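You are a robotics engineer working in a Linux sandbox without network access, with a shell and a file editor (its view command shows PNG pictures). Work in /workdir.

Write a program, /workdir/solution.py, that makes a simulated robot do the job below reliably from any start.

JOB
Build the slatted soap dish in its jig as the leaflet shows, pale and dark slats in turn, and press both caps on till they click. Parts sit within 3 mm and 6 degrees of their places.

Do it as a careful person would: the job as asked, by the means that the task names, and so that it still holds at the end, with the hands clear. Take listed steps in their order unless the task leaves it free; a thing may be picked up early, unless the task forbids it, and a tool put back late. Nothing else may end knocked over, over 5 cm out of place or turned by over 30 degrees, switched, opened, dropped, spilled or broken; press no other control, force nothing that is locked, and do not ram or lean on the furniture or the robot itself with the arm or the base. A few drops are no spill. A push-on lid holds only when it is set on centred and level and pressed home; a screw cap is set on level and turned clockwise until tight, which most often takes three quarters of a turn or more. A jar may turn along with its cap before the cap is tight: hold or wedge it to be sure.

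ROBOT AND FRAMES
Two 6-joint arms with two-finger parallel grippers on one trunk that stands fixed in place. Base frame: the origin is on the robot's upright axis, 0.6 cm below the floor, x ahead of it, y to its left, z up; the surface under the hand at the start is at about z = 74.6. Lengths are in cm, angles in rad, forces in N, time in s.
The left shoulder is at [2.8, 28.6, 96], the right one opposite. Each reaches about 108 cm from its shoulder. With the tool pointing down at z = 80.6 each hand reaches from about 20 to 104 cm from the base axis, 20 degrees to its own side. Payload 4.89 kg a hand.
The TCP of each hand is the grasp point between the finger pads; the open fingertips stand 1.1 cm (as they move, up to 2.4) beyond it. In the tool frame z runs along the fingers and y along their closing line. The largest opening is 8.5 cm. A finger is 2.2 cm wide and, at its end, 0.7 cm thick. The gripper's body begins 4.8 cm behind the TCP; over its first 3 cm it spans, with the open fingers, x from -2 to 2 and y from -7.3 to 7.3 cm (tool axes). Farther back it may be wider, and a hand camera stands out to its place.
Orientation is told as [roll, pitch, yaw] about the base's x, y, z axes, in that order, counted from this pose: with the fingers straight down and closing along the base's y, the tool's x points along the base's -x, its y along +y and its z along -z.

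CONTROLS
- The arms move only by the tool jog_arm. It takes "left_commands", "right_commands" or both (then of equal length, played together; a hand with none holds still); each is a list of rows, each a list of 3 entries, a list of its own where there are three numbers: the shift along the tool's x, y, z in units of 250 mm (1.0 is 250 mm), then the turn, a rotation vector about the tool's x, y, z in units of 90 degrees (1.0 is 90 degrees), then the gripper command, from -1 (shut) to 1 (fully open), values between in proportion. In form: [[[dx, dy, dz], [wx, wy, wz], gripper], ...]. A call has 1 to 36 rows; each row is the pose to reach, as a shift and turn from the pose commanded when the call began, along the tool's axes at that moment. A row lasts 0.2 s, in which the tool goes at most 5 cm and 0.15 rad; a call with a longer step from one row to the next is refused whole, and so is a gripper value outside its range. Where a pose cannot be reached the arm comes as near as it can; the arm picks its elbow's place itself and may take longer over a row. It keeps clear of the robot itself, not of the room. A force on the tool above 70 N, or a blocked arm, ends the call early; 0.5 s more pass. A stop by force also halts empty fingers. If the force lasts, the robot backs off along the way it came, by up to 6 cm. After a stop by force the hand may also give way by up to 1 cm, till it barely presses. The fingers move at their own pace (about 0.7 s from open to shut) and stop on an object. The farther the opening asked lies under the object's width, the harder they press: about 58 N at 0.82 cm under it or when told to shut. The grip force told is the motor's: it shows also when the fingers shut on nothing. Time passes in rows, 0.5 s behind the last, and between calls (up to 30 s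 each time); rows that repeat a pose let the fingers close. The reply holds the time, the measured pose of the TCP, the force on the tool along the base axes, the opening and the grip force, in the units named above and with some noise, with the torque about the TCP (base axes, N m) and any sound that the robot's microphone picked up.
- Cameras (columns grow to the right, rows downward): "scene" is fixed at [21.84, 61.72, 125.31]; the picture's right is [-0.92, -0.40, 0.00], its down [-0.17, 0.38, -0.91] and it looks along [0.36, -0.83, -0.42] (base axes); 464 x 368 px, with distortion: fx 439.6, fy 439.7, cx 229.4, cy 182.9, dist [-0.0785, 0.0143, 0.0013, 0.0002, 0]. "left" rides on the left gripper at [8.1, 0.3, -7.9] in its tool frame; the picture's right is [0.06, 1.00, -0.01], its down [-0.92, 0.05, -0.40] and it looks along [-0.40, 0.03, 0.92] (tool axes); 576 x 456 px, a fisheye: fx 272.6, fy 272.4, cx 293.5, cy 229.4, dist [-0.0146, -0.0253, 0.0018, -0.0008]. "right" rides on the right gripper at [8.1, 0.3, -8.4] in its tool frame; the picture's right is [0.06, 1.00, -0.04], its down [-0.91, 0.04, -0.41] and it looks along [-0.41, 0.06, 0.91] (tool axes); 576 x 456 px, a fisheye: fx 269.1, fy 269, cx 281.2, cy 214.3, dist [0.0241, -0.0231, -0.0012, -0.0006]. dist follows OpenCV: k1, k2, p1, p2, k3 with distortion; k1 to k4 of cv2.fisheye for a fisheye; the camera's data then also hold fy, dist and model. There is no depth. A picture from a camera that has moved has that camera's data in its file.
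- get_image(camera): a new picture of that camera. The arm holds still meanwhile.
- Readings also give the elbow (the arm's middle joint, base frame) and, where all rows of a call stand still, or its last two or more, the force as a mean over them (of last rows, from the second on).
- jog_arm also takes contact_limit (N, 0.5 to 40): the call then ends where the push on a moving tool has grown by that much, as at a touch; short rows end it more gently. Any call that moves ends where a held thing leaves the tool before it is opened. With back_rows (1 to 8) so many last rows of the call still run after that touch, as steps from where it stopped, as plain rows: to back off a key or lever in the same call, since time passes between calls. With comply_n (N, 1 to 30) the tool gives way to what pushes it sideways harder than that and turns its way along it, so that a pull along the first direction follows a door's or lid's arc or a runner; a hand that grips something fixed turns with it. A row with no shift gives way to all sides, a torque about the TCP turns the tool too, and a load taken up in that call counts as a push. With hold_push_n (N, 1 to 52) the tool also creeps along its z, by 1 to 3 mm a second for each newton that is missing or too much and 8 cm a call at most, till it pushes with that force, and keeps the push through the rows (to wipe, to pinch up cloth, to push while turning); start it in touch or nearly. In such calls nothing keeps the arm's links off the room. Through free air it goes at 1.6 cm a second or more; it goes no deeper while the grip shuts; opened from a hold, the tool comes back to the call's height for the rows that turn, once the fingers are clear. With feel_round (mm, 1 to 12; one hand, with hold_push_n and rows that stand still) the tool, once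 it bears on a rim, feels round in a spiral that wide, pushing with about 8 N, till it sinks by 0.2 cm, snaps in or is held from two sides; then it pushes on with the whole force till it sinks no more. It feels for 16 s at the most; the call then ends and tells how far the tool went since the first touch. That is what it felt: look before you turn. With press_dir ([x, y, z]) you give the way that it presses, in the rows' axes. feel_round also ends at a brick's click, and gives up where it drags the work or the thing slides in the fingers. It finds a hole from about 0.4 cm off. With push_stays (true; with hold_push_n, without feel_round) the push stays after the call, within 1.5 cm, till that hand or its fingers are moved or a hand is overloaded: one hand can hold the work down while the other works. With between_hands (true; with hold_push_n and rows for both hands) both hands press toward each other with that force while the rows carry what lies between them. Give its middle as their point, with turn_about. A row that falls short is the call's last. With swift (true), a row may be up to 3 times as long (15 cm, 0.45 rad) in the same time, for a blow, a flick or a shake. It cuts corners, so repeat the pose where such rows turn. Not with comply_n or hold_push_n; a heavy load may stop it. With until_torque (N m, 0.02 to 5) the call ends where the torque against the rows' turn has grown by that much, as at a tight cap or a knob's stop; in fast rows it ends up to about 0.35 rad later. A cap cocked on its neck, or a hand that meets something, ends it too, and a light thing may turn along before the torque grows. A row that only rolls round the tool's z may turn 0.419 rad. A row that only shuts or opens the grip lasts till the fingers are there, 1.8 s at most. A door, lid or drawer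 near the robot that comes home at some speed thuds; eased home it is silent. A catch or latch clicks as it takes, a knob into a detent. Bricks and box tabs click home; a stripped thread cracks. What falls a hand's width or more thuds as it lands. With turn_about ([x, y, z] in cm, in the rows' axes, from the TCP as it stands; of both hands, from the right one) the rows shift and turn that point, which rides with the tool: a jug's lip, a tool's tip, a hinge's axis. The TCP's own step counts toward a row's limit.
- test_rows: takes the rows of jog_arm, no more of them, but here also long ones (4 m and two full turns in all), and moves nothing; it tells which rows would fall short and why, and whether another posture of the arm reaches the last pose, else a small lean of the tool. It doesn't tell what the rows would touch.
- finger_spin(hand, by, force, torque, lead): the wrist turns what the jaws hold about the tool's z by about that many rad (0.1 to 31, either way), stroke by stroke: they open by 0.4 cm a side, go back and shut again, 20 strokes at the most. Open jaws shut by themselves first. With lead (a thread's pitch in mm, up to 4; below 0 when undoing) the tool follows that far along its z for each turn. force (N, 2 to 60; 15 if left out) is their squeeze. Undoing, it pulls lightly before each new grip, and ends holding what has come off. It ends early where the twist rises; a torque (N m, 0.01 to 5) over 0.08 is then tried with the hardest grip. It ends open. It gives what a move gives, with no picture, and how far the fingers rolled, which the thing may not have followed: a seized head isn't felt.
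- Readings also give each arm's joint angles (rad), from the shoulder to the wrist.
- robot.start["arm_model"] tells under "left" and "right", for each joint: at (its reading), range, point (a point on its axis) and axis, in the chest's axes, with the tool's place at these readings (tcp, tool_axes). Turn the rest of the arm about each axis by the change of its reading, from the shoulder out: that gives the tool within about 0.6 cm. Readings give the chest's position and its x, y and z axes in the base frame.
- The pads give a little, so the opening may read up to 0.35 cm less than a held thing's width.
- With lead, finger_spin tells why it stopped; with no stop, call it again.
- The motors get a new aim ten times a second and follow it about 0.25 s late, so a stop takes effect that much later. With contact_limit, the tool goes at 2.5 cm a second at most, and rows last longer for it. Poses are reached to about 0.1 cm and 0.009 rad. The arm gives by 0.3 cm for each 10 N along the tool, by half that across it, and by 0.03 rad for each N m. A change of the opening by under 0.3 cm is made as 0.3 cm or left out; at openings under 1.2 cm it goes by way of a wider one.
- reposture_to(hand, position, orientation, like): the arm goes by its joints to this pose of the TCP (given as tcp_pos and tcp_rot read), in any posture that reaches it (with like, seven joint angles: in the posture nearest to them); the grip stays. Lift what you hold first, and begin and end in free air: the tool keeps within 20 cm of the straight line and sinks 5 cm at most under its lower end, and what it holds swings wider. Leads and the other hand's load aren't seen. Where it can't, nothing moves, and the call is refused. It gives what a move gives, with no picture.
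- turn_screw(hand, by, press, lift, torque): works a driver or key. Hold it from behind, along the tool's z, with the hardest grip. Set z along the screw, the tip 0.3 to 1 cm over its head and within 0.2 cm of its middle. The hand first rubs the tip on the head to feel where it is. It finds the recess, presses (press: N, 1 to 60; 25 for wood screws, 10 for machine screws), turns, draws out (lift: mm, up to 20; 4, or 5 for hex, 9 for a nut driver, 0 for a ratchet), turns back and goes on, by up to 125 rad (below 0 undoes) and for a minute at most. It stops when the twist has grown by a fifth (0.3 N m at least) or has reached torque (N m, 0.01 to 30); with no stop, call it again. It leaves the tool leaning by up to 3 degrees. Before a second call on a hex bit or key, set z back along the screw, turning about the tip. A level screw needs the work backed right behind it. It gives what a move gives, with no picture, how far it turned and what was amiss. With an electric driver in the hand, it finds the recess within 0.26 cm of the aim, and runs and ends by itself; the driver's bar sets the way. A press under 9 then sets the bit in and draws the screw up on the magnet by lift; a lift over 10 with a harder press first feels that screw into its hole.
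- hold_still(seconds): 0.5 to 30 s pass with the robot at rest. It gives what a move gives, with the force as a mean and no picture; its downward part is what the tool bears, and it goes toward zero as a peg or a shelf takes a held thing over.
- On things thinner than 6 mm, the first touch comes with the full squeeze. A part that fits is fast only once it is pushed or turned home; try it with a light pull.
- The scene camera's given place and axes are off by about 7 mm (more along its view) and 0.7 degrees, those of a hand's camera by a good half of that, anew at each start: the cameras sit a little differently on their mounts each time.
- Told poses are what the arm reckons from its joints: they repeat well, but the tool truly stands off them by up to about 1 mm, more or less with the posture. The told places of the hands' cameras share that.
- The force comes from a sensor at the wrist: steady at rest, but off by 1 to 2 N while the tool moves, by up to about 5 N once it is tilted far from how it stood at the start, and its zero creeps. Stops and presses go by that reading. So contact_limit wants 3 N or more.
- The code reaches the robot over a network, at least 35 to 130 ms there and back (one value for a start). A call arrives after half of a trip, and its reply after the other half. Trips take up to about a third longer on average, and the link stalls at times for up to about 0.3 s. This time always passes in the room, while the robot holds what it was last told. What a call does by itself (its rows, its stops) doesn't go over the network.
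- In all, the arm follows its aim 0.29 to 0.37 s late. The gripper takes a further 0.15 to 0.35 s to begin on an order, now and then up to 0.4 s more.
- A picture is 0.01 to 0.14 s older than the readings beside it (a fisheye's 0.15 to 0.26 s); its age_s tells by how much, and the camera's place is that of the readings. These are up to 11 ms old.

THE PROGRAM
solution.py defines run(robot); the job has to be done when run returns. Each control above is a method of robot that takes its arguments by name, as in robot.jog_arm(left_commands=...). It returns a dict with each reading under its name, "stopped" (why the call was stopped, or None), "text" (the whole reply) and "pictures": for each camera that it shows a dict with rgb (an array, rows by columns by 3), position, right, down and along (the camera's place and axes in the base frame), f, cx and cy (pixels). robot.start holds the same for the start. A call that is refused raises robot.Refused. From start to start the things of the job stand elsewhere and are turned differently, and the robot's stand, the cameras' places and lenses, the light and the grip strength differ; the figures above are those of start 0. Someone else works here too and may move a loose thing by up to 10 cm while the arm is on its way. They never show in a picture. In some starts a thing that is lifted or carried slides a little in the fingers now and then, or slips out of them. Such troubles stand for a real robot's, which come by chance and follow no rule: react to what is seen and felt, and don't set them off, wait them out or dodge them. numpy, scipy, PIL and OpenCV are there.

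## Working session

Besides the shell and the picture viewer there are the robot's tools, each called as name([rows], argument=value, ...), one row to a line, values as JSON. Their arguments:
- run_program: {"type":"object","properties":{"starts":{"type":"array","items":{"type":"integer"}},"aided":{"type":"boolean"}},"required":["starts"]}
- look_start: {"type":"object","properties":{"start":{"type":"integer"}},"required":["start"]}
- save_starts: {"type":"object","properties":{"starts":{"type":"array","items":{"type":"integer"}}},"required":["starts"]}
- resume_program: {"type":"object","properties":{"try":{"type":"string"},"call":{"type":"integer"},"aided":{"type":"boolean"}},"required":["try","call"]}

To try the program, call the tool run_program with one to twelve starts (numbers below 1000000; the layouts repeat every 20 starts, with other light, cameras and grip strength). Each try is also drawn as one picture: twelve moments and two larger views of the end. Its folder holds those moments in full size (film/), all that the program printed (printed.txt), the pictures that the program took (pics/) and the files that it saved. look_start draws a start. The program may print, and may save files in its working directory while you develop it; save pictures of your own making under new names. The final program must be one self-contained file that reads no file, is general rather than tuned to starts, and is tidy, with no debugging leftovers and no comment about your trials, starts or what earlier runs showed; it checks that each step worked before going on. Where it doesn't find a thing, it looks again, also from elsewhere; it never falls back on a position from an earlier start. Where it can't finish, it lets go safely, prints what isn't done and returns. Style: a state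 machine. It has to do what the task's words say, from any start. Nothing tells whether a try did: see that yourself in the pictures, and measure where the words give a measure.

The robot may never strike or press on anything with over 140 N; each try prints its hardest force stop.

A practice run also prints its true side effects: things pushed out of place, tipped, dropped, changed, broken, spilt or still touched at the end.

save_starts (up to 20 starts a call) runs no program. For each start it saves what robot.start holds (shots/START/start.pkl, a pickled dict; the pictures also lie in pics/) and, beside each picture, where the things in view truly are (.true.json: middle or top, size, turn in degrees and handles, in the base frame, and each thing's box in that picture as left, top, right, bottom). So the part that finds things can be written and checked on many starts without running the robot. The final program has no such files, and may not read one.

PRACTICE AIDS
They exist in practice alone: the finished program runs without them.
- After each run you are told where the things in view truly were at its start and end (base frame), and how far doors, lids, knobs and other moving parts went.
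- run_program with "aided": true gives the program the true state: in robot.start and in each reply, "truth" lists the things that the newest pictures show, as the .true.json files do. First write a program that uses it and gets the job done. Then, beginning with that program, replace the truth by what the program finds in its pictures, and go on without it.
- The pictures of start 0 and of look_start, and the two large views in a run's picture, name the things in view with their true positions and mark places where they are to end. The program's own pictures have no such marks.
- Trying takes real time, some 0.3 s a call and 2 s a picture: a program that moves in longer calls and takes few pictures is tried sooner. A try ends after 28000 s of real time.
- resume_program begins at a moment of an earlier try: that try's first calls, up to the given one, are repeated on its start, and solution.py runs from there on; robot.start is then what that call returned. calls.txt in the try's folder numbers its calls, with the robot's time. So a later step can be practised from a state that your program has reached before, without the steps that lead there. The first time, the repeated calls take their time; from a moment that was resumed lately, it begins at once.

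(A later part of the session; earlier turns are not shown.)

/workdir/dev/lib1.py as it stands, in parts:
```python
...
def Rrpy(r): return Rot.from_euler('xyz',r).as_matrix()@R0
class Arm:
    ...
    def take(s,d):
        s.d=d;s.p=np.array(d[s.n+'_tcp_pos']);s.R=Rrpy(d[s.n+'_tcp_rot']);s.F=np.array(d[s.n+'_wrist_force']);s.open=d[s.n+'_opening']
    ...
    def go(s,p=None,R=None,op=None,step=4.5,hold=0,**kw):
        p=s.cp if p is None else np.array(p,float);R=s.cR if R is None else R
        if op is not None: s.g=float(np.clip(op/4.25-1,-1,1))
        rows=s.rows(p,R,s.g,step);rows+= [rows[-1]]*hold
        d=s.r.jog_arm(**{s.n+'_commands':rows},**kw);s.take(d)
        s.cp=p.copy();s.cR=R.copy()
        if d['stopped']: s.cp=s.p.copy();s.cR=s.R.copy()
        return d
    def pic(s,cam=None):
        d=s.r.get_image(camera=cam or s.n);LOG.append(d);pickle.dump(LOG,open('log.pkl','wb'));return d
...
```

run_program(starts=[14,24,33,34], aided=true)

```text
start 14: the program ran to its end; ended at 39 s after 26 calls; force stops 0; side effects: none; picture: runs/007_start14/film.png
truly, at the start (base frame, cm): spacer bead middle [69.9, -13.0, 74.4], turned -52.0 degrees; spacer bead middle [66.8, -2.0, 74.4], turned -22.0 degrees; pale slat middle [52.9, -42.8, 74.4], turned -76.0 degrees; spacer bead middle [61.6, -6.7, 74.4], turned 19.0 degrees; spacer bead middle [54.8, 10.9, 74.4], turned -66.0 degrees; dark slat middle [57.0, -19.2, 74.4], turned -147.0 degrees; spacer bead middle [63.1, 6.5, 74.4], turned -120.0 degrees; spacer bead middle [52.2, 0.4, 74.4], turned -84.0 degrees; pale slat middle [78.5, -26.5, 74.4], turned -48.0 degrees; spacer bead middle [78.5, -14.7, 74.4], turned 109.0 degrees; spacer bead middle [56.0, -26.2, 74.4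], turned 74.0 degrees; dark slat middle [71.9, -56.3, 74.4], turned 88.0 degrees; dowel cap middle [53.9, -2.6, 74.6], turned -12.0 degrees; dowel cap middle [77.4, -11.8, 74.6], turned -88.0 degrees; dowelled slat middle [66.9, -24.1, 78.9], turned -89.0 degrees; soap dish work board middle [66.9, -24.1, 74.1], turned -89.0 degrees
truly, at the end (base frame, cm): spacer bead middle [71.0, -3.8, 74.4], turned -41.0 degrees; spacer bead middle [66.8, -2.0, 74.4], turned -22.0 degrees; pale slat middle [52.9, -42.8, 74.4], turned -76.0 degrees; spacer bead middle [61.6, -6.7, 74.4], turned 19.0 degrees; spacer bead middle [54.8, 10.9, 74.4], turned -66.0 degrees; dark slat middle [57.0, -19.2, 74.4], turned -147.0 degrees; spacer bead middle [63.1, 6.5, 74.4], turned -120.0 degrees; spacer bead middle [52.2, 0.4, 74.4], turned -84.0 degrees; pale slat middle [78.5, -26.5, 74.4], turned -48.0 degrees; spacer bead middle [78.5, -14.7, 74.4], turned 109.0 degrees; spacer bead middle [56.0, -26.2, 74.4], turned 74.0 degrees; dark slat middle [71.9, -56.3, 74.4], turned 88.0 degrees; dowel cap middle [53.9, -2.6, 74.6], turned -12.0 degrees; dowel cap middle [77.4, -11.8, 74.6], turned -88.0 degrees; dowelled slat middle [66.9, -24.1, 78.9], turned -89.0 degrees; soap dish work board middle [66.9, -24.1, 74.1], turned -89.0 degrees
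spacer bead -1 [69.9, -13.0, 74.4] 1.0
  down: t32.3 p[ 69.87 -12.94  76.52] F[ 0.8  0.2 -0.4] op2.48 gf0.0  
  shut: t34.0 p[ 69.86 -12.94  76.51] F[ 1.   0.2 -0.6] op0.0 gf20.9  
  lift: t35.4 p[ 69.88 -12.92  88.33] F[ 0.6 -0.1 -0.4] op0.0 gf21.7  
  over: t39.0 p[ 66.83 -20.27  88.3 ] F[ 0.   1.1 -0.6] op0.0 gf21.4  
  held [  4.17  16.47 -13.9 ] 0 -41.0
LOST

start 24: the program ran to its end; ended at 296 s after 188 calls; force stops 0; side effects: none; picture: runs/007_start24/film.png
truly, at the start (base frame, cm): spacer bead middle [84.5, -22.6, 74.5], turned -57.0 degrees; spacer bead middle [66.7, 10.1, 74.5], turned -32.0 degrees; pale slat middle [83.7, -59.8, 74.5], turned -96.0 degrees; spacer bead middle [61.4, -0.5, 74.5], turned -72.0 degrees; spacer bead middle [76.2, -40.6, 74.5], turned -21.0 degrees; dark slat middle [86.2, -42.5, 74.5], turned 72.0 degrees; spacer bead middle [71.5, -25.4, 74.5], turned 153.0 degrees; spacer bead middle [64.7, -27.3, 74.5], turned -61.0 degrees; pale slat middle [61.4, -45.0, 74.5], turned 115.0 degrees; spacer bead middle [61.1, -32.1, 74.5], turned -90.0 degrees; spacer bead middle [87.6, -12.0, 74.5], turned -34.0 degrees; dark slat middle [84.5, -29.1, 74.5], turned -30.0 degrees; dowel cap middle [64.7, -34.5, 74.7], turned -85.0 degrees; dowel cap middle [65.0, -7.5, 74.7], turned 13.0 degrees; dowelled slat middle [75.1, -28.6, 79.1], turned -92.0 degrees
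truly, at the end (base frame, cm): spacer bead middle [75.0, -32.4, 76.0], turned 61.0 degrees; pale slat middle [75.2, -28.6, 80.5], turned -92.0 degrees; spacer bead middle [75.4, -24.8, 77.8], turned 20.0 degrees; spacer bead middle [75.3, -24.8, 81.4], turned 87.0 degrees; dark slat middle [86.2, -42.5, 74.5], turned 72.0 degrees; spacer bead middle [71.5, -25.4, 74.5], turned 153.0 degrees; spacer bead middle [75.1, -32.4, 77.8], turned 21.0 degrees; pale slat middle [75.2, -28.6, 76.9], turned -92.0 degrees; spacer bead middle [75.4, -24.8, 79.6], turned -2.0 degrees; spacer bead middle [75.1, -32.4, 79.6], turned 55.0 degrees; dark slat middle [75.2, -28.6, 78.7], turned 88.0 degrees; dowel cap middle [64.7, -34.5, 74.7], turned -85.0 degrees; dowel cap middle [65.0, -7.5, 74.7], turned 13.0 degrees; dowelled slat middle [75.2, -28.6, 79.1], turned -92.0 degrees; soap dish work board middle [75.1, -28.6, 74.2], turned -92.0 degrees; soap dish leaflet middle [107.4, -24.3, 86.4], turned -103.0 degrees
7.54 -11.97  76.48] F[-0.1  0.2  0. ] op1.48 gf26.5  
  lift: t218.8 p[ 87.5  -11.98  88.55] F[-0.4  0.4 -1. ] op1.48 gf27.0  
  over: t222.1 p[ 74.91 -32.44  88.56] F[-1.2  0.6 -0.2] op1.48 gf27.5  
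  held [-0.01  0.04 -1.96] 0 54.0
  thread depth 0.78: t226.1 p[ 75.01 -32.44  85.3 ] F[-0.5  0.2  0.2] op1.48 gf26.7  
  lower gap -0.02: t229.0 p[ 75.03 -32.45  81.57] F[-0.2  0.   1.2] op1.48 gf26.7 stopped in row 10 (right hand): the force on the tool changed by as much as was asked; the 
  open: t231.1 p[ 75.03 -32.45  81.57] F[-0.5  0.  -0.1] op2.48 gf0.0  
   [('spacer b', [0.1, 3.8, 5.6], 0), ('spacer b', [0.0, -3.8, 5.6], 0), ('dowelled', [0.0, 0.0, 5.1], 0)]
pale slat 0 [83.7, -59.8, 74.5] 0.97
  down: t242.3 p[ 83.7 -59.8  76.5] F[-0.4  0.6  0.5] op2.93 gf0.1  
  shut: t244.4 p[ 83.7  -59.79  76.5 ] F[-0.5  0.4  0.5] op1.92 gf26.9  
  lift: t245.9 p[ 83.61 -59.83  88.59] F[-0.3  1.1 -0.2] op1.92 gf27.2  
  over: t248.6 p[ 75.03 -28.56  88.64] F[-0.3  0.2 -0.3] op1.92 gf26.9  
  held [-0.03 -0.14 -2.04] 0 -92.0
  thread depth 0.79: t252.6 p[ 75.22 -28.53  85.42] F[-0.3  0.3 -0.2] op1.88 gf27.1  
  lower gap 0.08: t255.0 p[ 75.23 -28.51  82.66] F[-0.9  0.7  1.3] op1.88 gf27.3 stopped in row 8 (right hand): the force on the tool changed by as much as was asked; the  
  open: t256.9 p[ 75.23 -28.51  82.66] F[-0.7  0.6  0.2] op2.93 gf0.0  
   [('pale sla', [0.1, 0.0, 6.5], 0), ('dowelled', [0.1, 0.0, 5.1], 0)]
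spacer bead -1 [76.2, -40.6, 74.5] 0.99
  down: t266.6 p[ 76.15 -40.6   76.59] F[-0.2  0.6  0.4] op2.52 gf0.1  
  shut: t268.8 p[ 76.15 -40.6   76.58] F[-0.1  0.7  0.3] op1.53 gf26.4  
  lift: t270.2 p[ 76.16 -40.53  88.64] F[-0.7  0.2 -0.2] op1.53 gf27.2  
  over: t274.1 p[ 75.2  -24.75  88.52] F[ 0.2  0.8 -0.4] op1.53 gf26.6  
  held [ 0.    0.05 -2.12] 1 86.0
  thread depth 0.81: t278.1 p[ 75.25 -24.83  85.43] F[-0.4  0.3  0.5] op1.53 gf26.3  
  lower gap -0.14: t280.0 p[ 75.27 -24.82  83.43] F[-0.7  1.1  3.2] op1.53 gf27.3  
  open: t281.9 p[ 75.23 -24.87  83.25] F[-0.6  0.1 -0.4] op2.52 gf0.1  
spacer bead 1 [71.5, -25.4, 74.5] -0.32
  down: t289.1 p[ 71.49 -25.37  77.63] F[-0.4  0.2  0.4] op2.52 gf0.1 stopped in row 4 (right hand): the force on the tool changed by as much as was asked; the  
  shut: t291.0 p[ 71.5  -25.37  77.63] F[-0.6  0.4  0.1] op0.0 gf20.5  
  lift: t292.5 p[ 71.48 -25.41  88.61] F[-0.9  0.4 -0.6] op0.0 gf20.5  
  over: t295.8 p[ 74.91 -32.43  88.57] F[-0.4  0.7  0. ] op0.0 gf20.5  
  held [ 0.39  7.63 -7.17] 0 87.0
LOST

start 33: the program ran to its end; ended at 354 s after 237 calls; force stops 0; side effects: sd cap0 is still touched; picture: runs/007_start33/film.png
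truly, at the start (base frame, cm): spacer bead middle [54.1, -37.4, 76.1], turned 151.0 degrees; spacer bead middle [73.6, -18.5, 76.1], turned -32.0 degrees; pale slat middle [64.6, -53.6, 76.1], turned 1.0 degrees; spacer bead middle [57.9, -38.3, 76.1], turned 61.0 degrees; spacer bead middle [55.6, -4.0, 76.1], turned 98.0 degrees; dark slat middle [48.9, -55.3, 76.1], turned -88.0 degrees; spacer bead middle [54.2, 12.8, 76.1], turned 70.0 degrees; spacer bead middle [59.0, -20.2, 76.1], turned -103.0 degrees; pale slat middle [50.1, -37.2, 76.1], turned -101.0 degrees; spacer bead middle [50.5, -9.7, 76.1], turned 42.0 degrees; spacer bead middle [65.0, -6.4, 76.1], turned 128.0 degrees; dark slat middle [66.8, -35.0, 76.1], turned 39.0 degrees; dowel cap middle [57.6, 2.1, 76.3], turned -56.0 degrees; dowel cap middle [69.0, -28.2, 76.3], turned 119.0 degrees; dowelled slat middle [65.3, -25.0, 80.8], turned -92.0 degrees; soap dish work board middle [65.3, -25.0, 75.8], turned -92.0 degrees
truly, at the end (base frame, cm): spacer bead middle [65.5, -21.1, 77.6], turned -116.0 degrees; spacer bead middle [65.2, -28.9, 77.6], turned 65.0 degrees; pale slat middle [65.4, -25.0, 78.5], turned 88.0 degrees; spacer bead middle [65.5, -21.1, 79.5], turned 156.0 degrees; spacer bead middle [65.2, -28.9, 79.5], turned -161.0 degrees; dark slat middle [65.3, -24.9, 80.4], turned 88.0 degrees; spacer bead middle [65.5, -21.0, 81.3], turned 154.0 degrees; spacer bead middle [65.2, -28.8, 81.3], turned -24.0 degrees; pale slat middle [65.4, -24.9, 82.2], turned -92.0 degrees; spacer bead middle [65.5, -21.0, 83.1], turned 129.0 degrees; spacer bead middle [65.1, -28.8, 83.1], turned -146.0 degrees; dark slat middle [65.3, -24.9, 84.0], turned 88.0 degrees; dowel cap middle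 [65.5, -21.3, 86.5], turned 32.0 degrees; dowel cap middle [69.0, -28.2, 76.3], turned 119.0 degrees; dowelled slat middle [65.3, -25.0, 80.8], turned -92.0 degrees; soap dish work board middle [65.3, -25.0, 75.8], turned -92.0 degrees
.8 p[ 65.11 -28.85  87.11] F[-0.3 -0.3  0.3] op1.56 gf38.3  
  lower gap -0.05: t293.8 p[ 65.14 -28.88  85.22] F[-0.5  0.1  0.8] op1.52 gf37.7 stopped in row 6 (right hand): the force on the tool changed by as much as was asked; the  
  open: t295.6 p[ 65.14 -28.88  85.22] F[-0.4  0.3 -0.1] op2.62 gf0.1  
   [('spacer b', [0.1, 3.9, 7.5], 0), ('spacer b', [-0.1, -3.9, 7.5], 0), ('dowelled', [0.0, 0.0, 5.2], 0)]
dark slat 0 [66.8, -35.0, 76.1] 0.27
  down: t305.3 p[ 66.74 -35.03  78.77] F[ 0.1 -1.   0. ] op2.89 gf0.1 stopped in row 5 (right hand): the force on the tool changed by as much as was asked; the  
  shut: t307.0 p[ 66.74 -35.02  78.8 ] F[-0.1 -0.3  0.5] op1.98 gf37.3  
  lift: t308.3 p[ 66.75 -34.96  90.45] F[-0.3  0.4 -0.5] op1.98 gf37.8  
  over: t310.8 p[ 65.26 -24.99  90.36] F[-0.5 -0.5 -0.2] op1.98 gf37.9  
  held [ 0.04  0.09 -2.66] 0 88.0
  thread depth 0.76: t314.6 p[ 65.31 -25.06  87.84] F[-0.1  0.2 -0.5] op1.98 gf37.6  
  lower gap -0.05: t316.3 p[ 65.33 -25.06  86.7 ] F[-0.3 -0.6  1.3] op1.98 gf37.7 stopped in row 4 (right hand): the force on the tool changed by as much as was asked; the  
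  open: t318.0 p[ 65.32 -25.06  86.7 ] F[ 0.1 -0.4  0.4] op2.89 gf0.0  
   [('dark sla', [-0.0, 0.1, 8.4], 0), ('dowelled', [0.0, 0.0, 5.2], 0)]
dowel cap -1 [57.6, 2.1, 76.3] 1.0
  down: t327.7 p[57.51  2.06 78.2 ] F[-0.5 -0.3 -0.5] op2.62 gf0.1  
  shut: t329.6 p[57.51  2.06 78.21] F[-0.5 -0.2 -0.1] op1.52 gf38.2  
  lift: t330.9 p[57.49  2.06 90.39] F[-0.3  0.2 -1.1] op1.52 gf37.8  
  over: t334.2 p[ 65.42 -21.12  90.34] F[ 0.1  0.8 -0.4] op1.52 gf37.4  
  held [-0.02  0.12 -1.94] 0 32.0
  thread depth 0.22: t337.5 p[ 65.45 -21.21  87.81] F[ 0.3 -0.6  0. ] op1.52 gf37.8 stopped in row 9 (right hand): the force on the tool changed by as much as was asked; the  
  thread depth 0.12: t341.4 p[ 65.63 -21.21  87.91] F[-0.1  0.2  0.2] op1.52 gf38.4 stopped in row 8 (right hand): the force on the tool changed by as much as was asked; the  
  thread depth 0.18: t345.4 p[ 65.31 -21.2   87.85] F[0.2 0.3 0.2] op1.52 gf38.0 stopped in row 9 (right hand): the force on the tool changed by as much as was asked; the  
  thread depth 0.19: t349.5 p[ 65.47 -21.11  87.84] F[-0.4 -0.3  0.2] op1.52 gf37.5 stopped in row 8 (right hand): the force on the tool changed by as much as was asked; the  
  thread depth 0.01: t353.2 p[ 65.46 -21.44  88.02] F[-0.5 -0.1  0.5] op1.52 gf37.4 stopped in row 7 (right hand): the force on the tool changed by as much as was asked; the

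start 34: the program ran to its end; ended at 408 s after 281 calls; force stops 0; side effects: none; picture: runs/007_start34/film.png
truly, at the start (base frame, cm): spacer bead middle [69.9, -13.0, 74.4], turned -52.0 degrees; spacer bead middle [66.8, -2.0, 74.4], turned -22.0 degrees; pale slat middle [52.9, -42.8, 74.4], turned -76.0 degrees; spacer bead middle [61.6, -6.7, 74.4], turned 19.0 degrees; spacer bead middle [54.8, 10.9, 74.4], turned -66.0 degrees; dark slat middle [57.0, -19.2, 74.4], turned -147.0 degrees; spacer bead middle [63.1, 6.5, 74.4], turned -120.0 degrees; spacer bead middle [52.2, 0.4, 74.4], turned -84.0 degrees; pale slat middle [78.5, -26.5, 74.4], turned -48.0 degrees; spacer bead middle [78.5, -14.7, 74.4], turned 109.0 degrees; spacer bead middle [56.0, -26.2, 74.4], turned 74.0 degrees; dark slat middle [71.9, -56.3, 74.4], turned 88.0 degrees; dowel cap middle [53.9, -2.6, 74.6], turned -12.0 degrees; dowel cap middle [77.4, -11.8, 74.6], turned -88.0 degrees; dowelled slat middle [66.9, -24.1, 78.9], turned -89.0 degrees; soap dish work board middle [66.9, -24.1, 74.1], turned -89.0 degrees
truly, at the end (base frame, cm): spacer bead middle [66.8, -20.3, 75.8], turned 39.0 degrees; spacer bead middle [66.9, -27.8, 75.8], turned 69.0 degrees; pale slat middle [66.9, -24.1, 80.2], turned 91.0 degrees; spacer bead middle [66.8, -20.3, 77.6], turned 112.0 degrees; spacer bead middle [67.0, -27.8, 77.6], turned 23.0 degrees; dark slat middle [66.9, -24.1, 78.5], turned -89.0 degrees; spacer bead middle [66.8, -20.4, 79.3], turned -28.0 degrees; spacer bead middle [66.7, -20.3, 81.1], turned 36.0 degrees; pale slat middle [66.8, -24.1, 76.7], turned 92.0 degrees; spacer bead middle [66.9, -27.8, 81.1], turned -110.0 degrees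; spacer bead middle [66.9, -27.8, 79.3], turned 163.0 degrees; dark slat middle [66.9, -24.1, 82.0], turned 91.0 degrees; dowel cap middle [66.8, -20.3, 83.3], turned 79.0 degrees; dowel cap middle [66.9, -27.8, 83.3], turned 3.0 degrees; dowelled slat middle [66.8, -24.1, 78.9], turned -89.0 degrees; soap dish work board middle [66.9, -24.0, 74.1], turned -89.0 degrees
op1.48 gf26.6  
  press gap -0.05: t354.0 p[ 67.01 -20.17  85.11] F[-3.6 -2.  38.8] op1.48 gf27.0  
  press gap -0.11: t355.3 p[ 67.   -20.18  85.05] F[-3.5 -0.9 41.9] op1.48 gf26.9  
  open: t358.0 p[ 66.79 -20.28  84.98] F[0.6 0.1 0.4] op2.48 gf0.0  
dowel cap 1 [77.4, -11.8, 74.6] 1.0
  down: t365.2 p[ 77.34 -11.8   76.37] F[0.4 0.  0.4] op2.48 gf0.0  
  shut: t367.0 p[ 77.34 -11.8   76.36] F[0.5 0.  0.5] op1.48 gf26.8  
  lift: t368.4 p[ 77.33 -11.82  88.22] F[ 0.  -0.3 -0.7] op1.48 gf26.9  
  over: t371.8 p[ 66.91 -27.89  88.31] F[ 0.5  0.3 -0.2] op1.48 gf27.0  
  held [-0.01 -0.01 -1.81] 1 3.0
  thread depth 0.25: t375.1 p[ 67.03 -27.82  85.61] F[ 0.1 -0.9  0.5] op1.48 gf26.9 stopped in row 9 (right hand): the force on the tool changed by as much as was asked; the  
  thread depth 0.07: t378.7 p[ 67.21 -27.81  85.79] F[-0.1 -0.7  1.2] op1.48 gf27.1 stopped in row 7 (right hand): the force on the tool changed by as much as was asked; the  
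  thread depth 0.66: t383.4 p[ 66.84 -27.75  85.2 ] F[ 0.3 -0.5  0.5] op1.48 gf26.7 stopped in row 11 (right hand): the force on the tool changed by as much as was asked; the 
  press gap 0.16: t384.7 p[ 66.87 -27.75  85.17] F[ 0.3 -0.9  4.4] op1.48 gf26.6  
  press gap 0.15: t386.0 p[ 66.9  -27.78  85.16] F[ 0.1 -0.6  6.8] op1.48 gf27.2  
  press gap 0.14: t387.3 p[ 66.88 -27.81  85.15] F[ 0.2 -0.1  8.9] op1.48 gf26.7  
  press gap 0.12: t388.5 p[ 66.93 -27.78  85.13] F[ 0.3 -0.9 13.4] op1.48 gf26.5  
  press gap 0.01: t389.8 p[ 66.92 -27.8   85.02] F[-0.1 -0.4 13.9] op1.48 gf27.0  {'heard': 'snap'}
  press gap -0.00: t391.1 p[ 66.91 -27.79  85.01] F[ 0.3 -1.3 15.5] op1.48 gf27.6  
  press gap -0.00: t392.3 p[ 66.94 -27.77  85.01] F[-0.2 -1.3 19.5] op1.48 gf26.8  
  press gap -0.00: t393.6 p[ 66.96 -27.75  85.01] F[-0.3 -1.5 22.2] op1.48 gf26.6  
  press gap -0.01: t394.8 p[ 66.97 -27.75  85.  ] F[-0.6 -0.3 26.4] op1.48 gf26.3  
  press gap 0.01: t396.1 p[ 66.96 -27.75  85.02] F[-1.3 -0.7 28.8] op1.48 gf26.8  
  press gap 0.01: t397.4 p[ 66.97 -27.75  85.02] F[-1.4 -0.9 33. ] op1.48 gf26.8  
  press gap -0.00: t398.6 p[ 66.99 -27.75  85.01] F[-1.5 -0.8 35.2] op1.48 gf27.1  
  press gap -0.01: t399.9 p[ 67.05 -27.73  85.  ] F[-2.5 -1.3 39.4] op1.48 gf26.9  
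  press gap -0.01: t401.1 p[ 67.1  -27.73  85.  ] F[-3.  -1.  41.4] op1.48 gf26.5  
  open: t403.8 p[ 66.81 -27.8   84.92] F[0.6 0.3 0.2] op2.52 gf0.0  
   [('dowel ca', [-0.0, 3.8, 9.4], 0), ('dowel ca', [-0.1, -3.7, 9.4], 0), ('dowelled', [-0.1, 0.0, 5.0], 0)]
```

```bash
cd /workdir; grep -h -E "lower|heard" runs/007_start34/printed.txt runs/007_start24/printed.txt| cut -c1-100; grep -c thread runs/007_start*/printed.txt; grep -A22 "dowel cap -1" runs/007_start34/printed.txt | cut -c1-110; grep -h heard runs/007_*/printed.txt | cut -c1-200; cat > dev/show.py <<'E'
import pickle,sys,numpy as np,cv2
def load(r): return pickle.load(open(f'runs/{r}/log.pkl','rb'))
def mont(ims,n,out='v/a.png'):
    h=max(i.shape[0] for i in ims);w=max(i.shape[1] for i in ims)
    m=np.zeros((h*((len(ims)+n-1)//n),w*n,3),np.uint8)
    for k,i in enumerate(ims): m[k//n*h:k//n*h+i.shape[0],k%n*w:k%n*w+i.shape[1]]=np.clip(i,0,255)
    cv2.imwrite(out,m[...,::-1])
def up(i,s): return cv2.resize(np.asarray(i),None,fx=s,fy=s,interpolation=cv2.INTER_CUBIC)
E
python -c "
import sys;sys.path.insert(0,'dev')
from show import *
S=load('007_start34')['shots']
H=[s for s in S if s['tag']=='held']
ims=[up(H[i]['pic']['rgb'][120:400,210:370],2) for i in (0,1,2,5,12,13)]
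H=[s for s in S if s['tag']=='low']
ims+=[up(H[i]['pic']['rgb'][120:400,210:370],2) for i in (0,3,2,11,12,13)]
mont(ims,6)
H=[s for s in S if s['tag']=='check']
mont([up(H[i]['pic']['rgb'][150:320,180:400],2.5) for i in (0,1,4,6,7,8)],3,'v/b.png')
"
```

```text
  lower gap 0.57: t46.0 p[ 66.85 -20.29  78.52] F[ 0.  -0.4  1. ] op1.48 gf26.4 stopped in row 19 (r
  lower gap 0.57: t70.1 p[ 66.94 -27.67  78.49] F[ 0.1 -0.9 -0.3] op1.37 gf27.0 stopped in row 19 (r
  lower gap 0.02: t97.4 p[ 66.79 -23.93  78.72] F[0.9 0.2 0.7] op1.87 gf26.6 stopped in row 17 (righ
  lower gap -0.02: t123.0 p[ 66.77 -20.19  79.74] F[ 1.1 -0.3  0.7] op1.4 gf26.4 stopped in row 15 (
  lower gap 0.03: t146.1 p[ 66.95 -27.78  79.78] F[0.1 0.1 1.2] op1.37 gf26.8 stopped in row 15 (rig
  lower gap -0.02: t170.2 p[ 66.88 -24.08  80.56] F[ 0.3 -0.5  1.5] op1.87 gf26.5 stopped in row 13 
  lower gap -0.00: t195.1 p[ 66.86 -20.14  81.44] F[ 0.5 -0.1  1.2] op1.44 gf26.9 stopped in row 10 
  lower gap -0.07: t217.6 p[ 66.93 -27.81  81.46] F[ 0.5 -0.4  0.8] op1.4 gf26.9 stopped in row 10 (
  lower gap 0.01: t244.3 p[ 66.93 -23.99  82.21] F[-0.4 -0.9  1.3] op1.87 gf26.8 stopped in row 8 (r
  lower gap -0.06: t268.7 p[ 66.81 -20.32  83.29] F[0.1 0.  1.5] op1.48 gf26.6 stopped in row 6 (rig
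  lower gap -0.01: t292.5 p[ 66.99 -27.8   83.27] F[-0.1 -0.6  1.7] op1.4 gf26.9 stopped in row 6 (r
  lower gap -0.09: t316.2 p[ 66.92 -24.15  84.  ] F[0.2 0.3 1.3] op1.87 gf26.8 stopped in row 4 (rig
  press gap -0.01: t342.6 p[ 66.92 -20.29  85.15] F[-0.9 -1.4 12.1] op1.48 gf26.2  {'heard': 'snap'}
  press gap 0.01: t389.8 p[ 66.92 -27.8   85.02] F[-0.1 -0.4 13.9] op1.48 gf27.0  {'heard': 'snap'}
  lower gap 0.63: t49.1 p[ 75.2  -24.78  78.79] F[0.1 0.3 0.3] op1.4 gf27.2 stopped in row 20 (right
  lower gap 0.79: t74.0 p[ 74.97 -32.69  78.79] F[-0.7  0.1  0.9] op1.44 gf27.1 stopped in row 19 (r
  lower gap 0.01: t103.3 p[ 75.16 -28.63  78.91] F[-0.4  0.   0. ] op1.92 gf26.7 stopped in row 17 (
  lower gap -0.03: t130.3 p[ 75.29 -24.89  79.89] F[-0.2  0.   0.7] op1.4 gf26.6 stopped in row 15 (
  lower gap -0.05: t154.3 p[ 75.02 -32.4   79.9 ] F[-0.4  0.1  0.4] op1.4 gf27.0 stopped in row 15 (
  lower gap -0.06: t181.1 p[ 75.14 -28.69  80.65] F[-0.7  0.3  0.6] op1.88 gf26.7 stopped in row 13 
  lower gap -0.05: t205.9 p[ 75.3  -24.77  81.69] F[-0.5  0.7  0.9] op1.53 gf26.8 stopped in row 10 
  lower gap -0.02: t229.0 p[ 75.03 -32.45  81.57] F[-0.2  0.   1.2] op1.48 gf26.7 stopped in row 10 
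  lower gap 0.08: t255.0 p[ 75.23 -28.51  82.66] F[-0.9  0.7  1.3] op1.88 gf27.3 stopped in row 8 (r
  lower gap -0.14: t280.0 p[ 75.27 -24.82  83.43] F[-0.7  1.1  3.2] op1.53 gf27.3  
runs/007_start14/printed.txt:0
runs/007_start24/printed.txt:10
runs/007_start33/printed.txt:17
runs/007_start34/printed.txt:16
dowel cap -1 [53.9, -2.6, 74.6] 1.0
  down: t327.3 p[53.83 -2.67 76.5 ] F[ 0.2  0.  -0.4] op2.45 gf0.1  
  shut: t329.0 p[53.83 -2.67 76.51] F[ 0.2 -0.1 -0.1] op1.48 gf27.0  
  lift: t330.3 p[53.81 -2.7  88.36] F[ 0.1 -0.5  0. ] op1.48 gf26.7  
  over: t333.8 p[ 66.79 -20.41  88.26] F[-0.1 -0.3  0. ] op1.48 gf26.5  
  held [ 0.01 -0.09 -1.96] 0 79.0
  thread depth 0.75: t337.5 p[ 66.84 -20.28  85.26] F[ 0.1 -0.4  2.8] op1.48 gf26.9  
  press gap 0.09: t338.9 p[ 66.85 -20.28  85.25] F[ 0.5 -0.5  4.9] op1.48 gf26.4  
  press gap 0.08: t340.1 p[ 66.88 -20.27  85.24] F[ 0.  -0.7  7.2] op1.48 gf26.7  
  press gap 0.05: t341.4 p[ 66.87 -20.29  85.21] F[ 0.1 -0.5 11. ] op1.48 gf26.8  
  press gap -0.01: t342.6 p[ 66.92 -20.29  85.15] F[-0.9 -1.4 12.1] op1.48 gf26.2  {'heard': 'snap'}
  press gap -0.01: t343.9 p[ 66.88 -20.26  85.15] F[-0.5 -2.  15.5] op1.48 gf26.9  
  press gap -0.02: t345.2 p[ 66.89 -20.26  85.14] F[-1.  -0.7 17.7] op1.48 gf27.1  
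  press gap -0.02: t346.4 p[ 66.93 -20.26  85.14] F[-1.4 -0.9 21.9] op1.48 gf26.7  
  press gap -0.02: t347.7 p[ 66.95 -20.26  85.14] F[-2.2 -1.  24.2] op1.48 gf26.6  
  press gap -0.03: t348.9 p[ 66.96 -20.2   85.13] F[-2.7 -2.5 28.4] op1.48 gf26.5  
  press gap -0.03: t350.2 p[ 66.95 -20.21  85.13] F[-2.6 -0.2 30.2] op1.48 gf26.6  
  press gap -0.04: t351.5 p[ 66.99 -20.19  85.12] F[-3.2 -1.6 34.7] op1.48 gf26.9  
  press gap -0.04: t352.7 p[ 67.01 -20.2   85.12] F[-3.6 -0.2 37. ] op1.48 gf26.6  
  press gap -0.05: t354.0 p[ 67.01 -20.17  85.11] F[-3.6 -2.  38.8] op1.48 gf27.0  
  press gap -0.11: t355.3 p[ 67.   -20.18  85.05] F[-3.5 -0.9 41.9] op1.48 gf26.9  
  open: t358.0 p[ 66.79 -20.28  84.98] F[0.6 0.1 0.4] op2.48 gf0.0  
dowel cap 1 [77.4, -11.8, 74.6] 1.0
  press gap -0.01: t342.6 p[ 66.92 -20.29  85.15] F[-0.9 -1.4 12.1] op1.48 gf26.2  {'heard': 'snap'}
  press gap 0.01: t389.8 p[ 66.92 -27.8   85.02] F[-0.1 -0.4 13.9] op1.48 gf27.0  {'heard': 'snap'}
```

View /workdir/v/a.png

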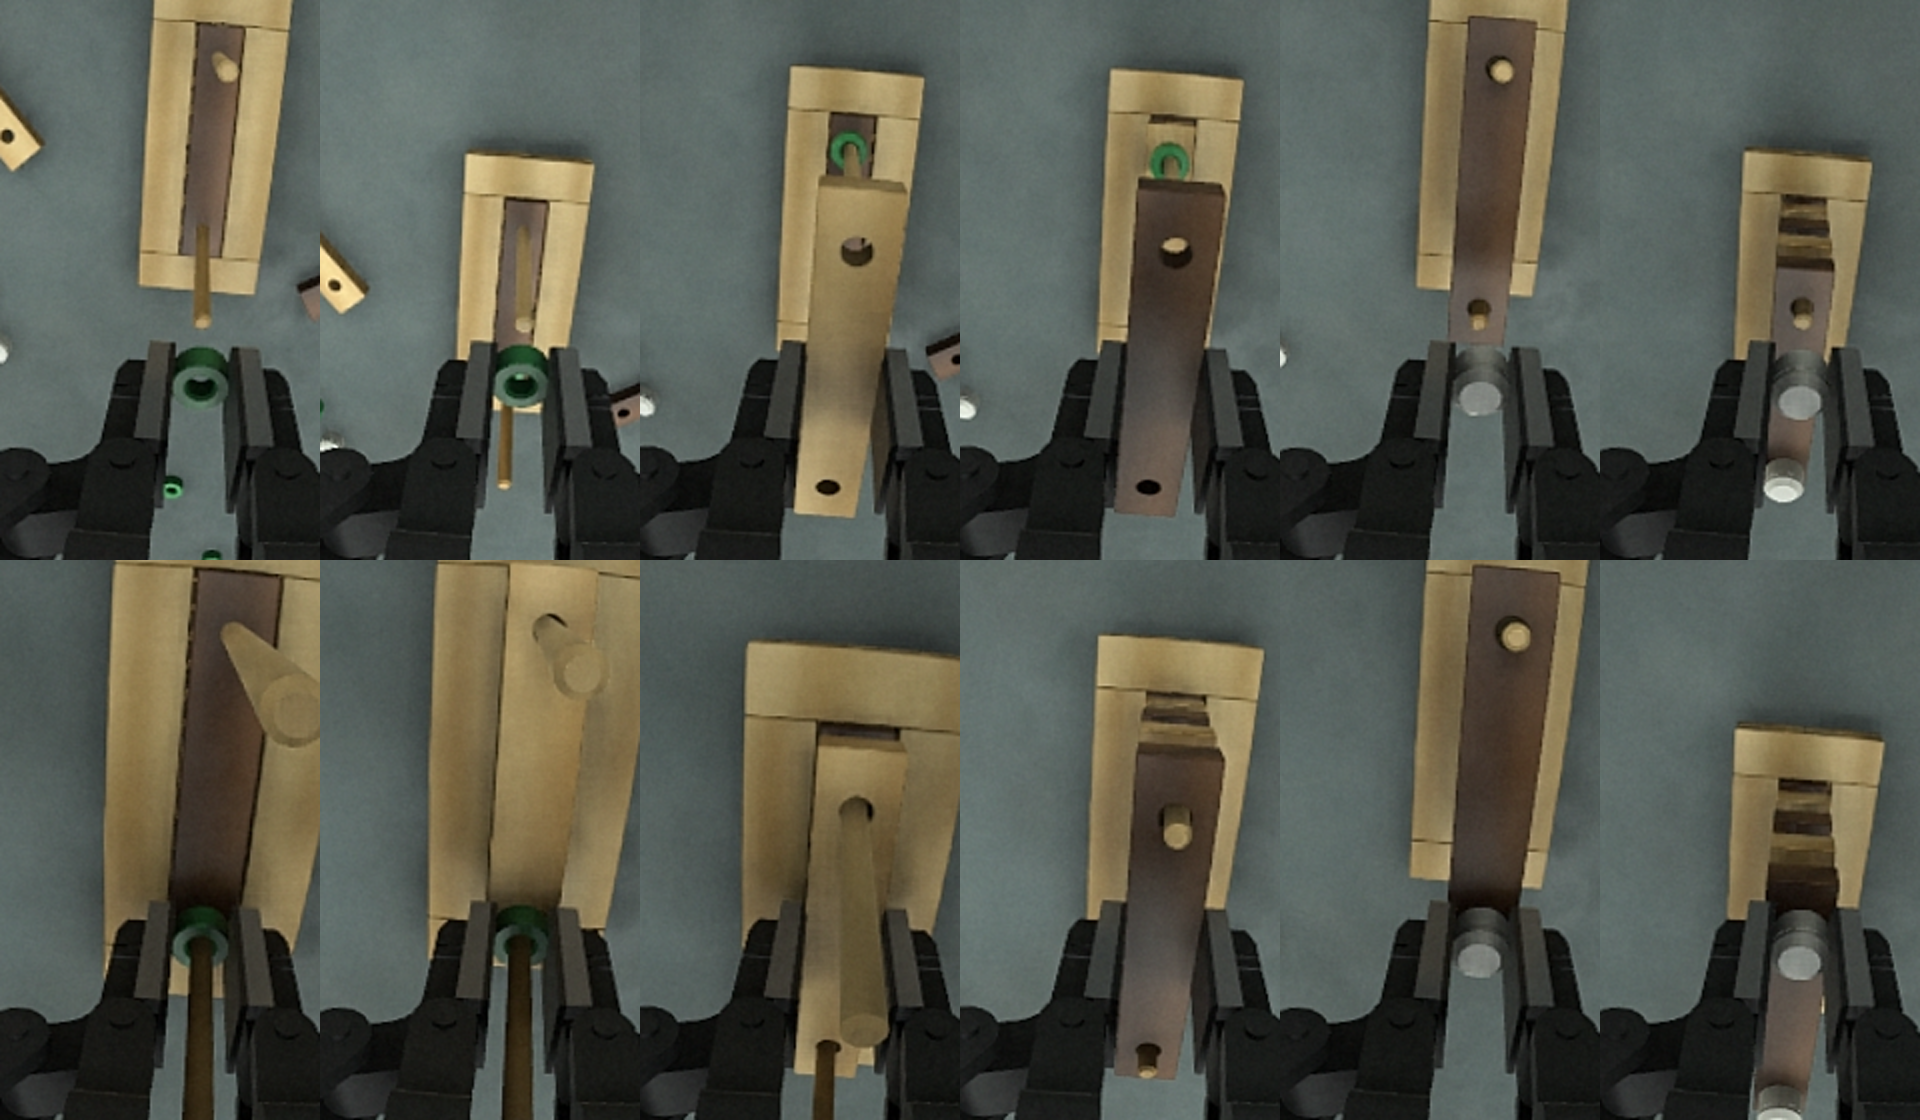

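View /workdir/v/b.png

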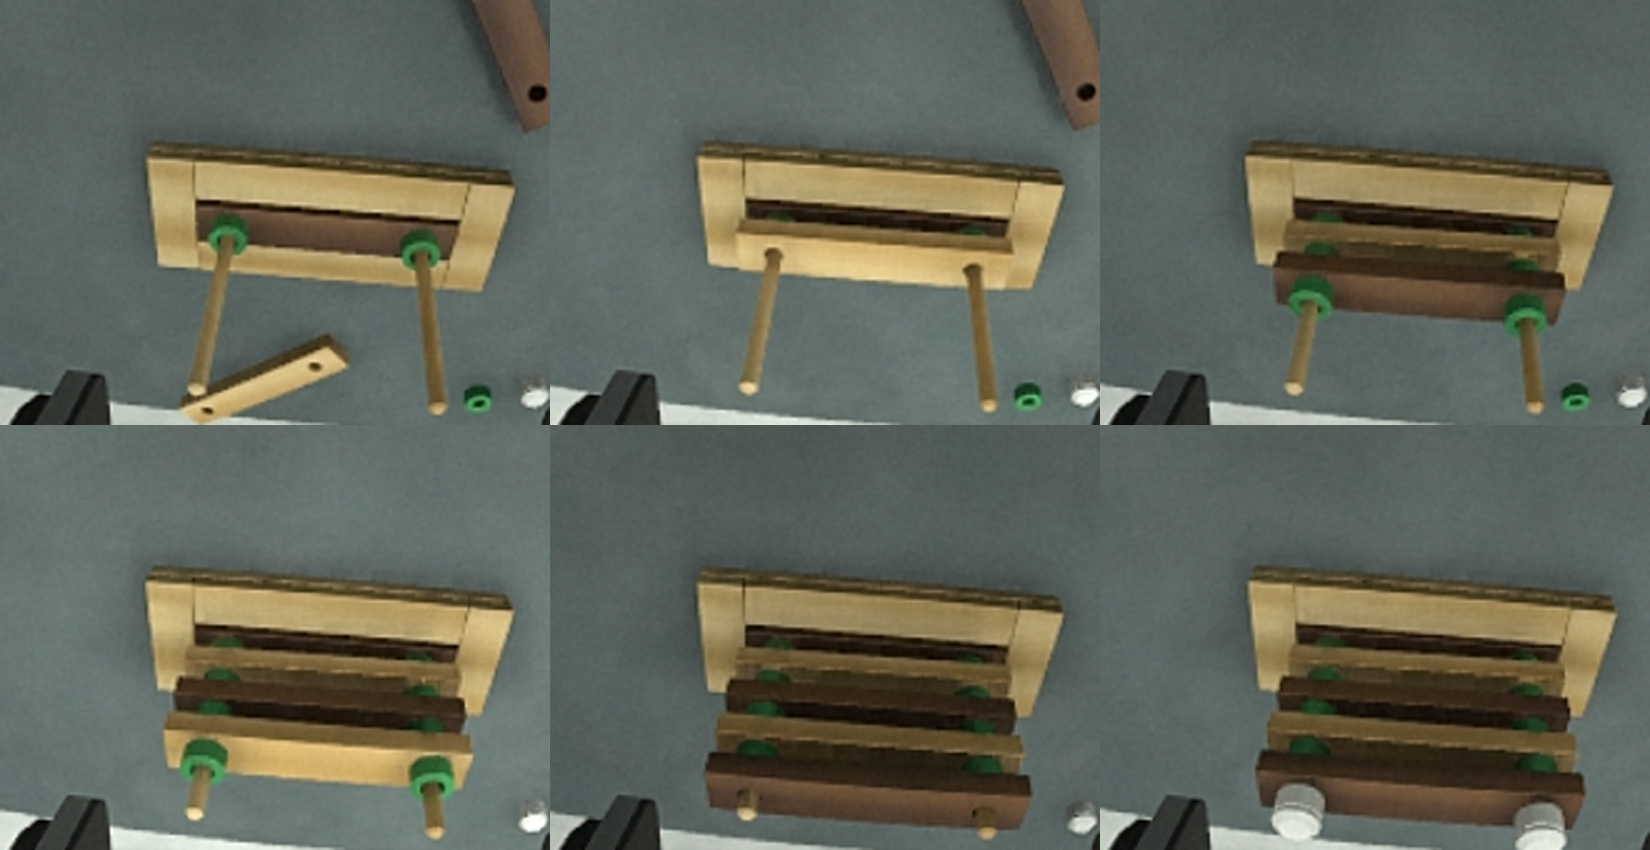

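```bash
cd /workdir; tail -22 runs/007_start33/calls.txt | tr '\n' ';'; cat dev/lib1.py > solution.py; cat >> solution.py <<'E'
def run(robot):
    a=Arm(robot,'right');a.g=-1;R=Rrpy([0,0,np.radians(88)])
    z0=88.03
    def probe(x,y,lim):
        a.go([x,y,z0+0.35],R)
        a.go(a.cp-[0,0,1.0],step=0.1,contact_limit=lim)
        print(f'{a.p[0]:.2f} {a.p[1]:.2f} rot{a.d["right_tcp_rot"][:2]} lim{lim} depth {z0-a.p[2]:.2f} F{a.F}',bool(a.d['stopped']),a.d.get('heard',''))
        a.go([*a.cp[:2],z0+0.35])
    for y in(-21.2,-21.1,-21.0,-20.9,-20.8): probe(65.47,y,3)
    for x in(65.3,65.4,65.55,65.65): probe(x,-21.0,3)
    T=a.pic()['truth'];print([(t['centre'],t['tilt']) for t in T if t['name'].startswith('dowel')])
    for y in(-21.2,-21.1,-20.9,-20.8): probe(65.47,y,8)
    T=a.pic()['truth'];print([(t['centre'],t['tilt']) for t in T if t['name'].startswith('dowel')])
    a.go([65.6,-21.25,z0+0.2],R)
    d=robot.jog_arm(right_commands=[[[0,0,0],[0,0,0],-1]]*3,hold_push_n=6,feel_round=4);a.take(d)
    print(a.p,z0-a.p[2],a.F,{k:v for k,v in d.items() if not k.startswith(('left','right_j','right_e','chest','text','truth','pict'))})
    T=a.pic()['truth'];print([(t['centre'],t['tilt']) for t in T if t['name'].startswith('dowel')])
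E
```

```text
216 326.0 s jog_arm;217 327.7 s jog_arm;218 329.6 s jog_arm;219 329.6 s get_image;220 330.9 s jog_arm;221 334.2 s jog_arm;222 334.2 s get_image;223 335.1 s jog_arm;224 337.5 s jog_arm;225 338.4 s jog_arm;226 339.3 s jog_arm;227 341.4 s jog_arm;228 342.3 s jog_arm;229 343.1 s jog_arm;230 345.4 s jog_arm;231 346.3 s jog_arm;232 347.2 s jog_arm;233 349.5 s jog_arm;234 350.4 s jog_arm;235 351.2 s jog_arm;236 353.2 s jog_arm;237 354.1 s jog_arm;
```

resume_program(try="007_start33", call=221, aided=true)

```text
start 33: the program ran to its end; ended at 406 s after 44 calls; force stops 0; side effects: sd cap0 is still touched; picture: runs/008_start33/film.png
truly, at the start (base frame, cm): spacer bead middle [54.1, -37.4, 76.1], turned 151.0 degrees; spacer bead middle [73.6, -18.5, 76.1], turned -32.0 degrees; pale slat middle [64.6, -53.6, 76.1], turned 1.0 degrees; spacer bead middle [57.9, -38.3, 76.1], turned 61.0 degrees; spacer bead middle [55.6, -4.0, 76.1], turned 98.0 degrees; dark slat middle [48.9, -55.3, 76.1], turned -88.0 degrees; spacer bead middle [54.2, 12.8, 76.1], turned 70.0 degrees; spacer bead middle [59.0, -20.2, 76.1], turned -103.0 degrees; pale slat middle [50.1, -37.2, 76.1], turned -101.0 degrees; spacer bead middle [50.5, -9.7, 76.1], turned 42.0 degrees; spacer bead middle [65.0, -6.4, 76.1], turned 128.0 degrees; dark slat middle [66.8, -35.0, 76.1], turned 39.0 degrees; dowel cap middle [57.6, 2.1, 76.3], turned -56.0 degrees; dowel cap middle [69.0, -28.2, 76.3], turned 119.0 degrees; dowelled slat middle [65.3, -25.0, 80.8], turned -92.0 degrees; soap dish work board middle [65.3, -25.0, 75.8], turned -92.0 degrees
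truly, at the end (base frame, cm): spacer bead middle [65.4, -21.1, 77.6], turned -116.0 degrees; spacer bead middle [65.2, -29.0, 77.6], turned 66.0 degrees; pale slat middle [65.3, -25.1, 78.5], turned 88.0 degrees; spacer bead middle [65.4, -21.2, 79.4], turned 156.0 degrees; spacer bead middle [65.2, -28.9, 79.5], turned -161.0 degrees; dark slat middle [65.3, -25.0, 80.4], turned 88.0 degrees; spacer bead middle [65.4, -21.1, 81.3], turned 154.0 degrees; spacer bead middle [65.1, -28.9, 81.3], turned -24.0 degrees; pale slat middle [65.3, -25.0, 82.2], turned -92.0 degrees; spacer bead middle [65.4, -21.1, 83.1], turned 129.0 degrees; spacer bead middle [65.1, -28.9, 83.1], turned -146.0 degrees; dark slat middle [65.3, -25.0, 84.0], turned 88.0 degrees; dowel cap middle [65.3, -21.2, 85.4], turned 23.0 degrees; dowel cap middle [69.0, -28.2, 76.3], turned 119.0 degrees; dowelled slat middle [65.2, -25.1, 80.8], turned -92.0 degrees; soap dish work board middle [65.3, -25.0, 75.8], turned -92.0 degrees
65.47 -21.22 rot[0.0, -0.002] lim3 depth 0.25 F[ 0.2 -0.5 -0.1] True 
65.44 -21.10 rot[0.0, -0.002] lim3 depth 0.19 F[ 0.1 -0.7  0.2] True 
65.51 -21.00 rot[0.003, 0.005] lim3 depth 0.11 F[ 0.  -0.2 -0.1] True 
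65.50 -20.87 rot[0.0, -0.002] lim3 depth 0.00 F[0.4 0.4 0.6] True 
65.42 -20.80 rot[0.0, -0.002] lim3 depth -0.01 F[ 0.1 -1.2  0.8] True 
65.31 -21.00 rot[0.0, -0.002] lim3 depth 0.07 F[ 0.4 -0.3 -0.5] True 
65.40 -21.05 rot[-0.002, 0.007] lim3 depth 0.17 F[-0.3 -0.5  0.4] True 
65.52 -20.98 rot[0.0, -0.002] lim3 depth 0.10 F[-0.6 -0.7  0.2] True 
65.64 -21.05 rot[0.0, -0.002] lim3 depth 0.06 F[-0.7 -0.7  0.3] True 
[([65.7, -20.9, 86.5], 0), ([69.0, -28.2, 76.3], 0), ([65.3, -25.0, 80.8], 0)]
65.49 -21.15 rot[0.0, -0.002] lim8 depth 0.64 F[ 0.  -0.4  0.6] False 
65.51 -21.09 rot[0.0, -0.002] lim8 depth 0.22 F[-0.2  0.2  0.4] True 
65.47 -20.82 rot[0.003, 0.005] lim8 depth 0.58 F[-0.4 -0.5  1.2] False 
65.49 -20.71 rot[0.003, 0.005] lim8 depth 0.07 F[-0.6 -0.7  0.4] True 
[([65.4, -20.7, 86.5], 6), ([69.0, -28.2, 76.3], 0), ([65.3, -25.0, 80.8], 0)]
[ 65.3  -21.27  87.31] 0.7199999999999989 [ 0.6 -1.6  6.4] {'stopped': None, 'clock': 405.8, 'right_tcp_pos': [65.3, -21.27, 87.31], 'right_tcp_rot': [-0.004, 0.0, 1.541], 'right_wrist_force': [0.6, -1.6, 6.4], 'right_mean force': [-0.32, 0.78, 5.42], 'right_torque': [0.01, 0.03, -0.01], 'right_opening': 1.52, 'right_grip_force': 37.9, "right joints allow a turn about the tool's z of": [4.363, -1.571], 'the right tool went since the first touch': [-0.31, -0.01, -0.05]}
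[([65.3, -21.2, 85.4], 0), ([69.0, -28.2, 76.3], 0), ([65.2, -25.1, 80.8], 0)]
```

```bash
cd /workdir; cat dev/lib1.py > solution.py; cat >> solution.py <<'E'
def run(robot):
    a=Arm(robot,'right');l=Arm(robot,'left');O=[]
    l.go([66,14,102],Rrpy([-1.3,0,0]))
    for yaw,op in((-1.5708,2.6),(-1.5708,0),(0,2.6)):
        a.go([60,-8,93],Rrpy([0,0,yaw]),op=op,hold=4)
        O.append((a.pic('left')['pictures']['left'],a.p,a.R,a.open))
    pickle.dump(O,open('o.pkl','wb'))
E
```

```text
(no output)
```

run_program(starts=[4], aided=true)

```text
start 4: the program ran to its end; ended at 13 s after 7 calls; force stops 0; side effects: none; picture: runs/009_start4/film.png
truly, at the start (base frame, cm): spacer bead middle [84.5, -22.6, 74.5], turned -57.0 degrees; spacer bead middle [66.7, 10.1, 74.5], turned -32.0 degrees; pale slat middle [83.7, -59.8, 74.5], turned -96.0 degrees; spacer bead middle [61.4, -0.5, 74.5], turned -72.0 degrees; spacer bead middle [76.2, -40.6, 74.5], turned -21.0 degrees; dark slat middle [86.2, -42.5, 74.5], turned 72.0 degrees; spacer bead middle [71.5, -25.4, 74.5], turned 153.0 degrees; spacer bead middle [64.7, -27.3, 74.5], turned -61.0 degrees; pale slat middle [61.4, -45.0, 74.5], turned 115.0 degrees; spacer bead middle [61.1, -32.1, 74.5], turned -90.0 degrees; spacer bead middle [87.6, -12.0, 74.5], turned -34.0 degrees; dark slat middle [84.5, -29.1, 74.5], turned -30.0 degrees; dowel cap middle [64.7, -34.5, 74.7], turned -85.0 degrees; dowel cap middle [65.0, -7.5, 74.7], turned 13.0 degrees
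truly, at the end (base frame, cm): spacer bead middle [84.5, -22.6, 74.5], turned -57.0 degrees; spacer bead middle [66.7, 10.1, 74.5], turned -32.0 degrees; pale slat middle [83.7, -59.8, 74.5], turned -96.0 degrees; spacer bead middle [61.4, -0.5, 74.5], turned -72.0 degrees; spacer bead middle [76.2, -40.6, 74.5], turned -21.0 degrees; dark slat middle [86.2, -42.5, 74.5], turned 72.0 degrees; spacer bead middle [71.5, -25.4, 74.5], turned 153.0 degrees; spacer bead middle [64.7, -27.3, 74.5], turned -61.0 degrees; pale slat middle [61.4, -45.0, 74.5], turned 115.0 degrees; spacer bead middle [61.1, -32.1, 74.5], turned -90.0 degrees; spacer bead middle [87.6, -12.0, 74.5], turned -34.0 degrees; dark slat middle [84.5, -29.1, 74.5], turned -30.0 degrees; dowel cap middle [64.7, -34.5, 74.7], turned -85.0 degrees; dowel cap middle [65.0, -7.5, 74.7], turned 13.0 degrees; dowelled slat middle [75.1, -28.6, 79.1], turned -92.0 degrees; soap dish work board middle [75.1, -28.6, 74.2], turned -92.0 degrees
```

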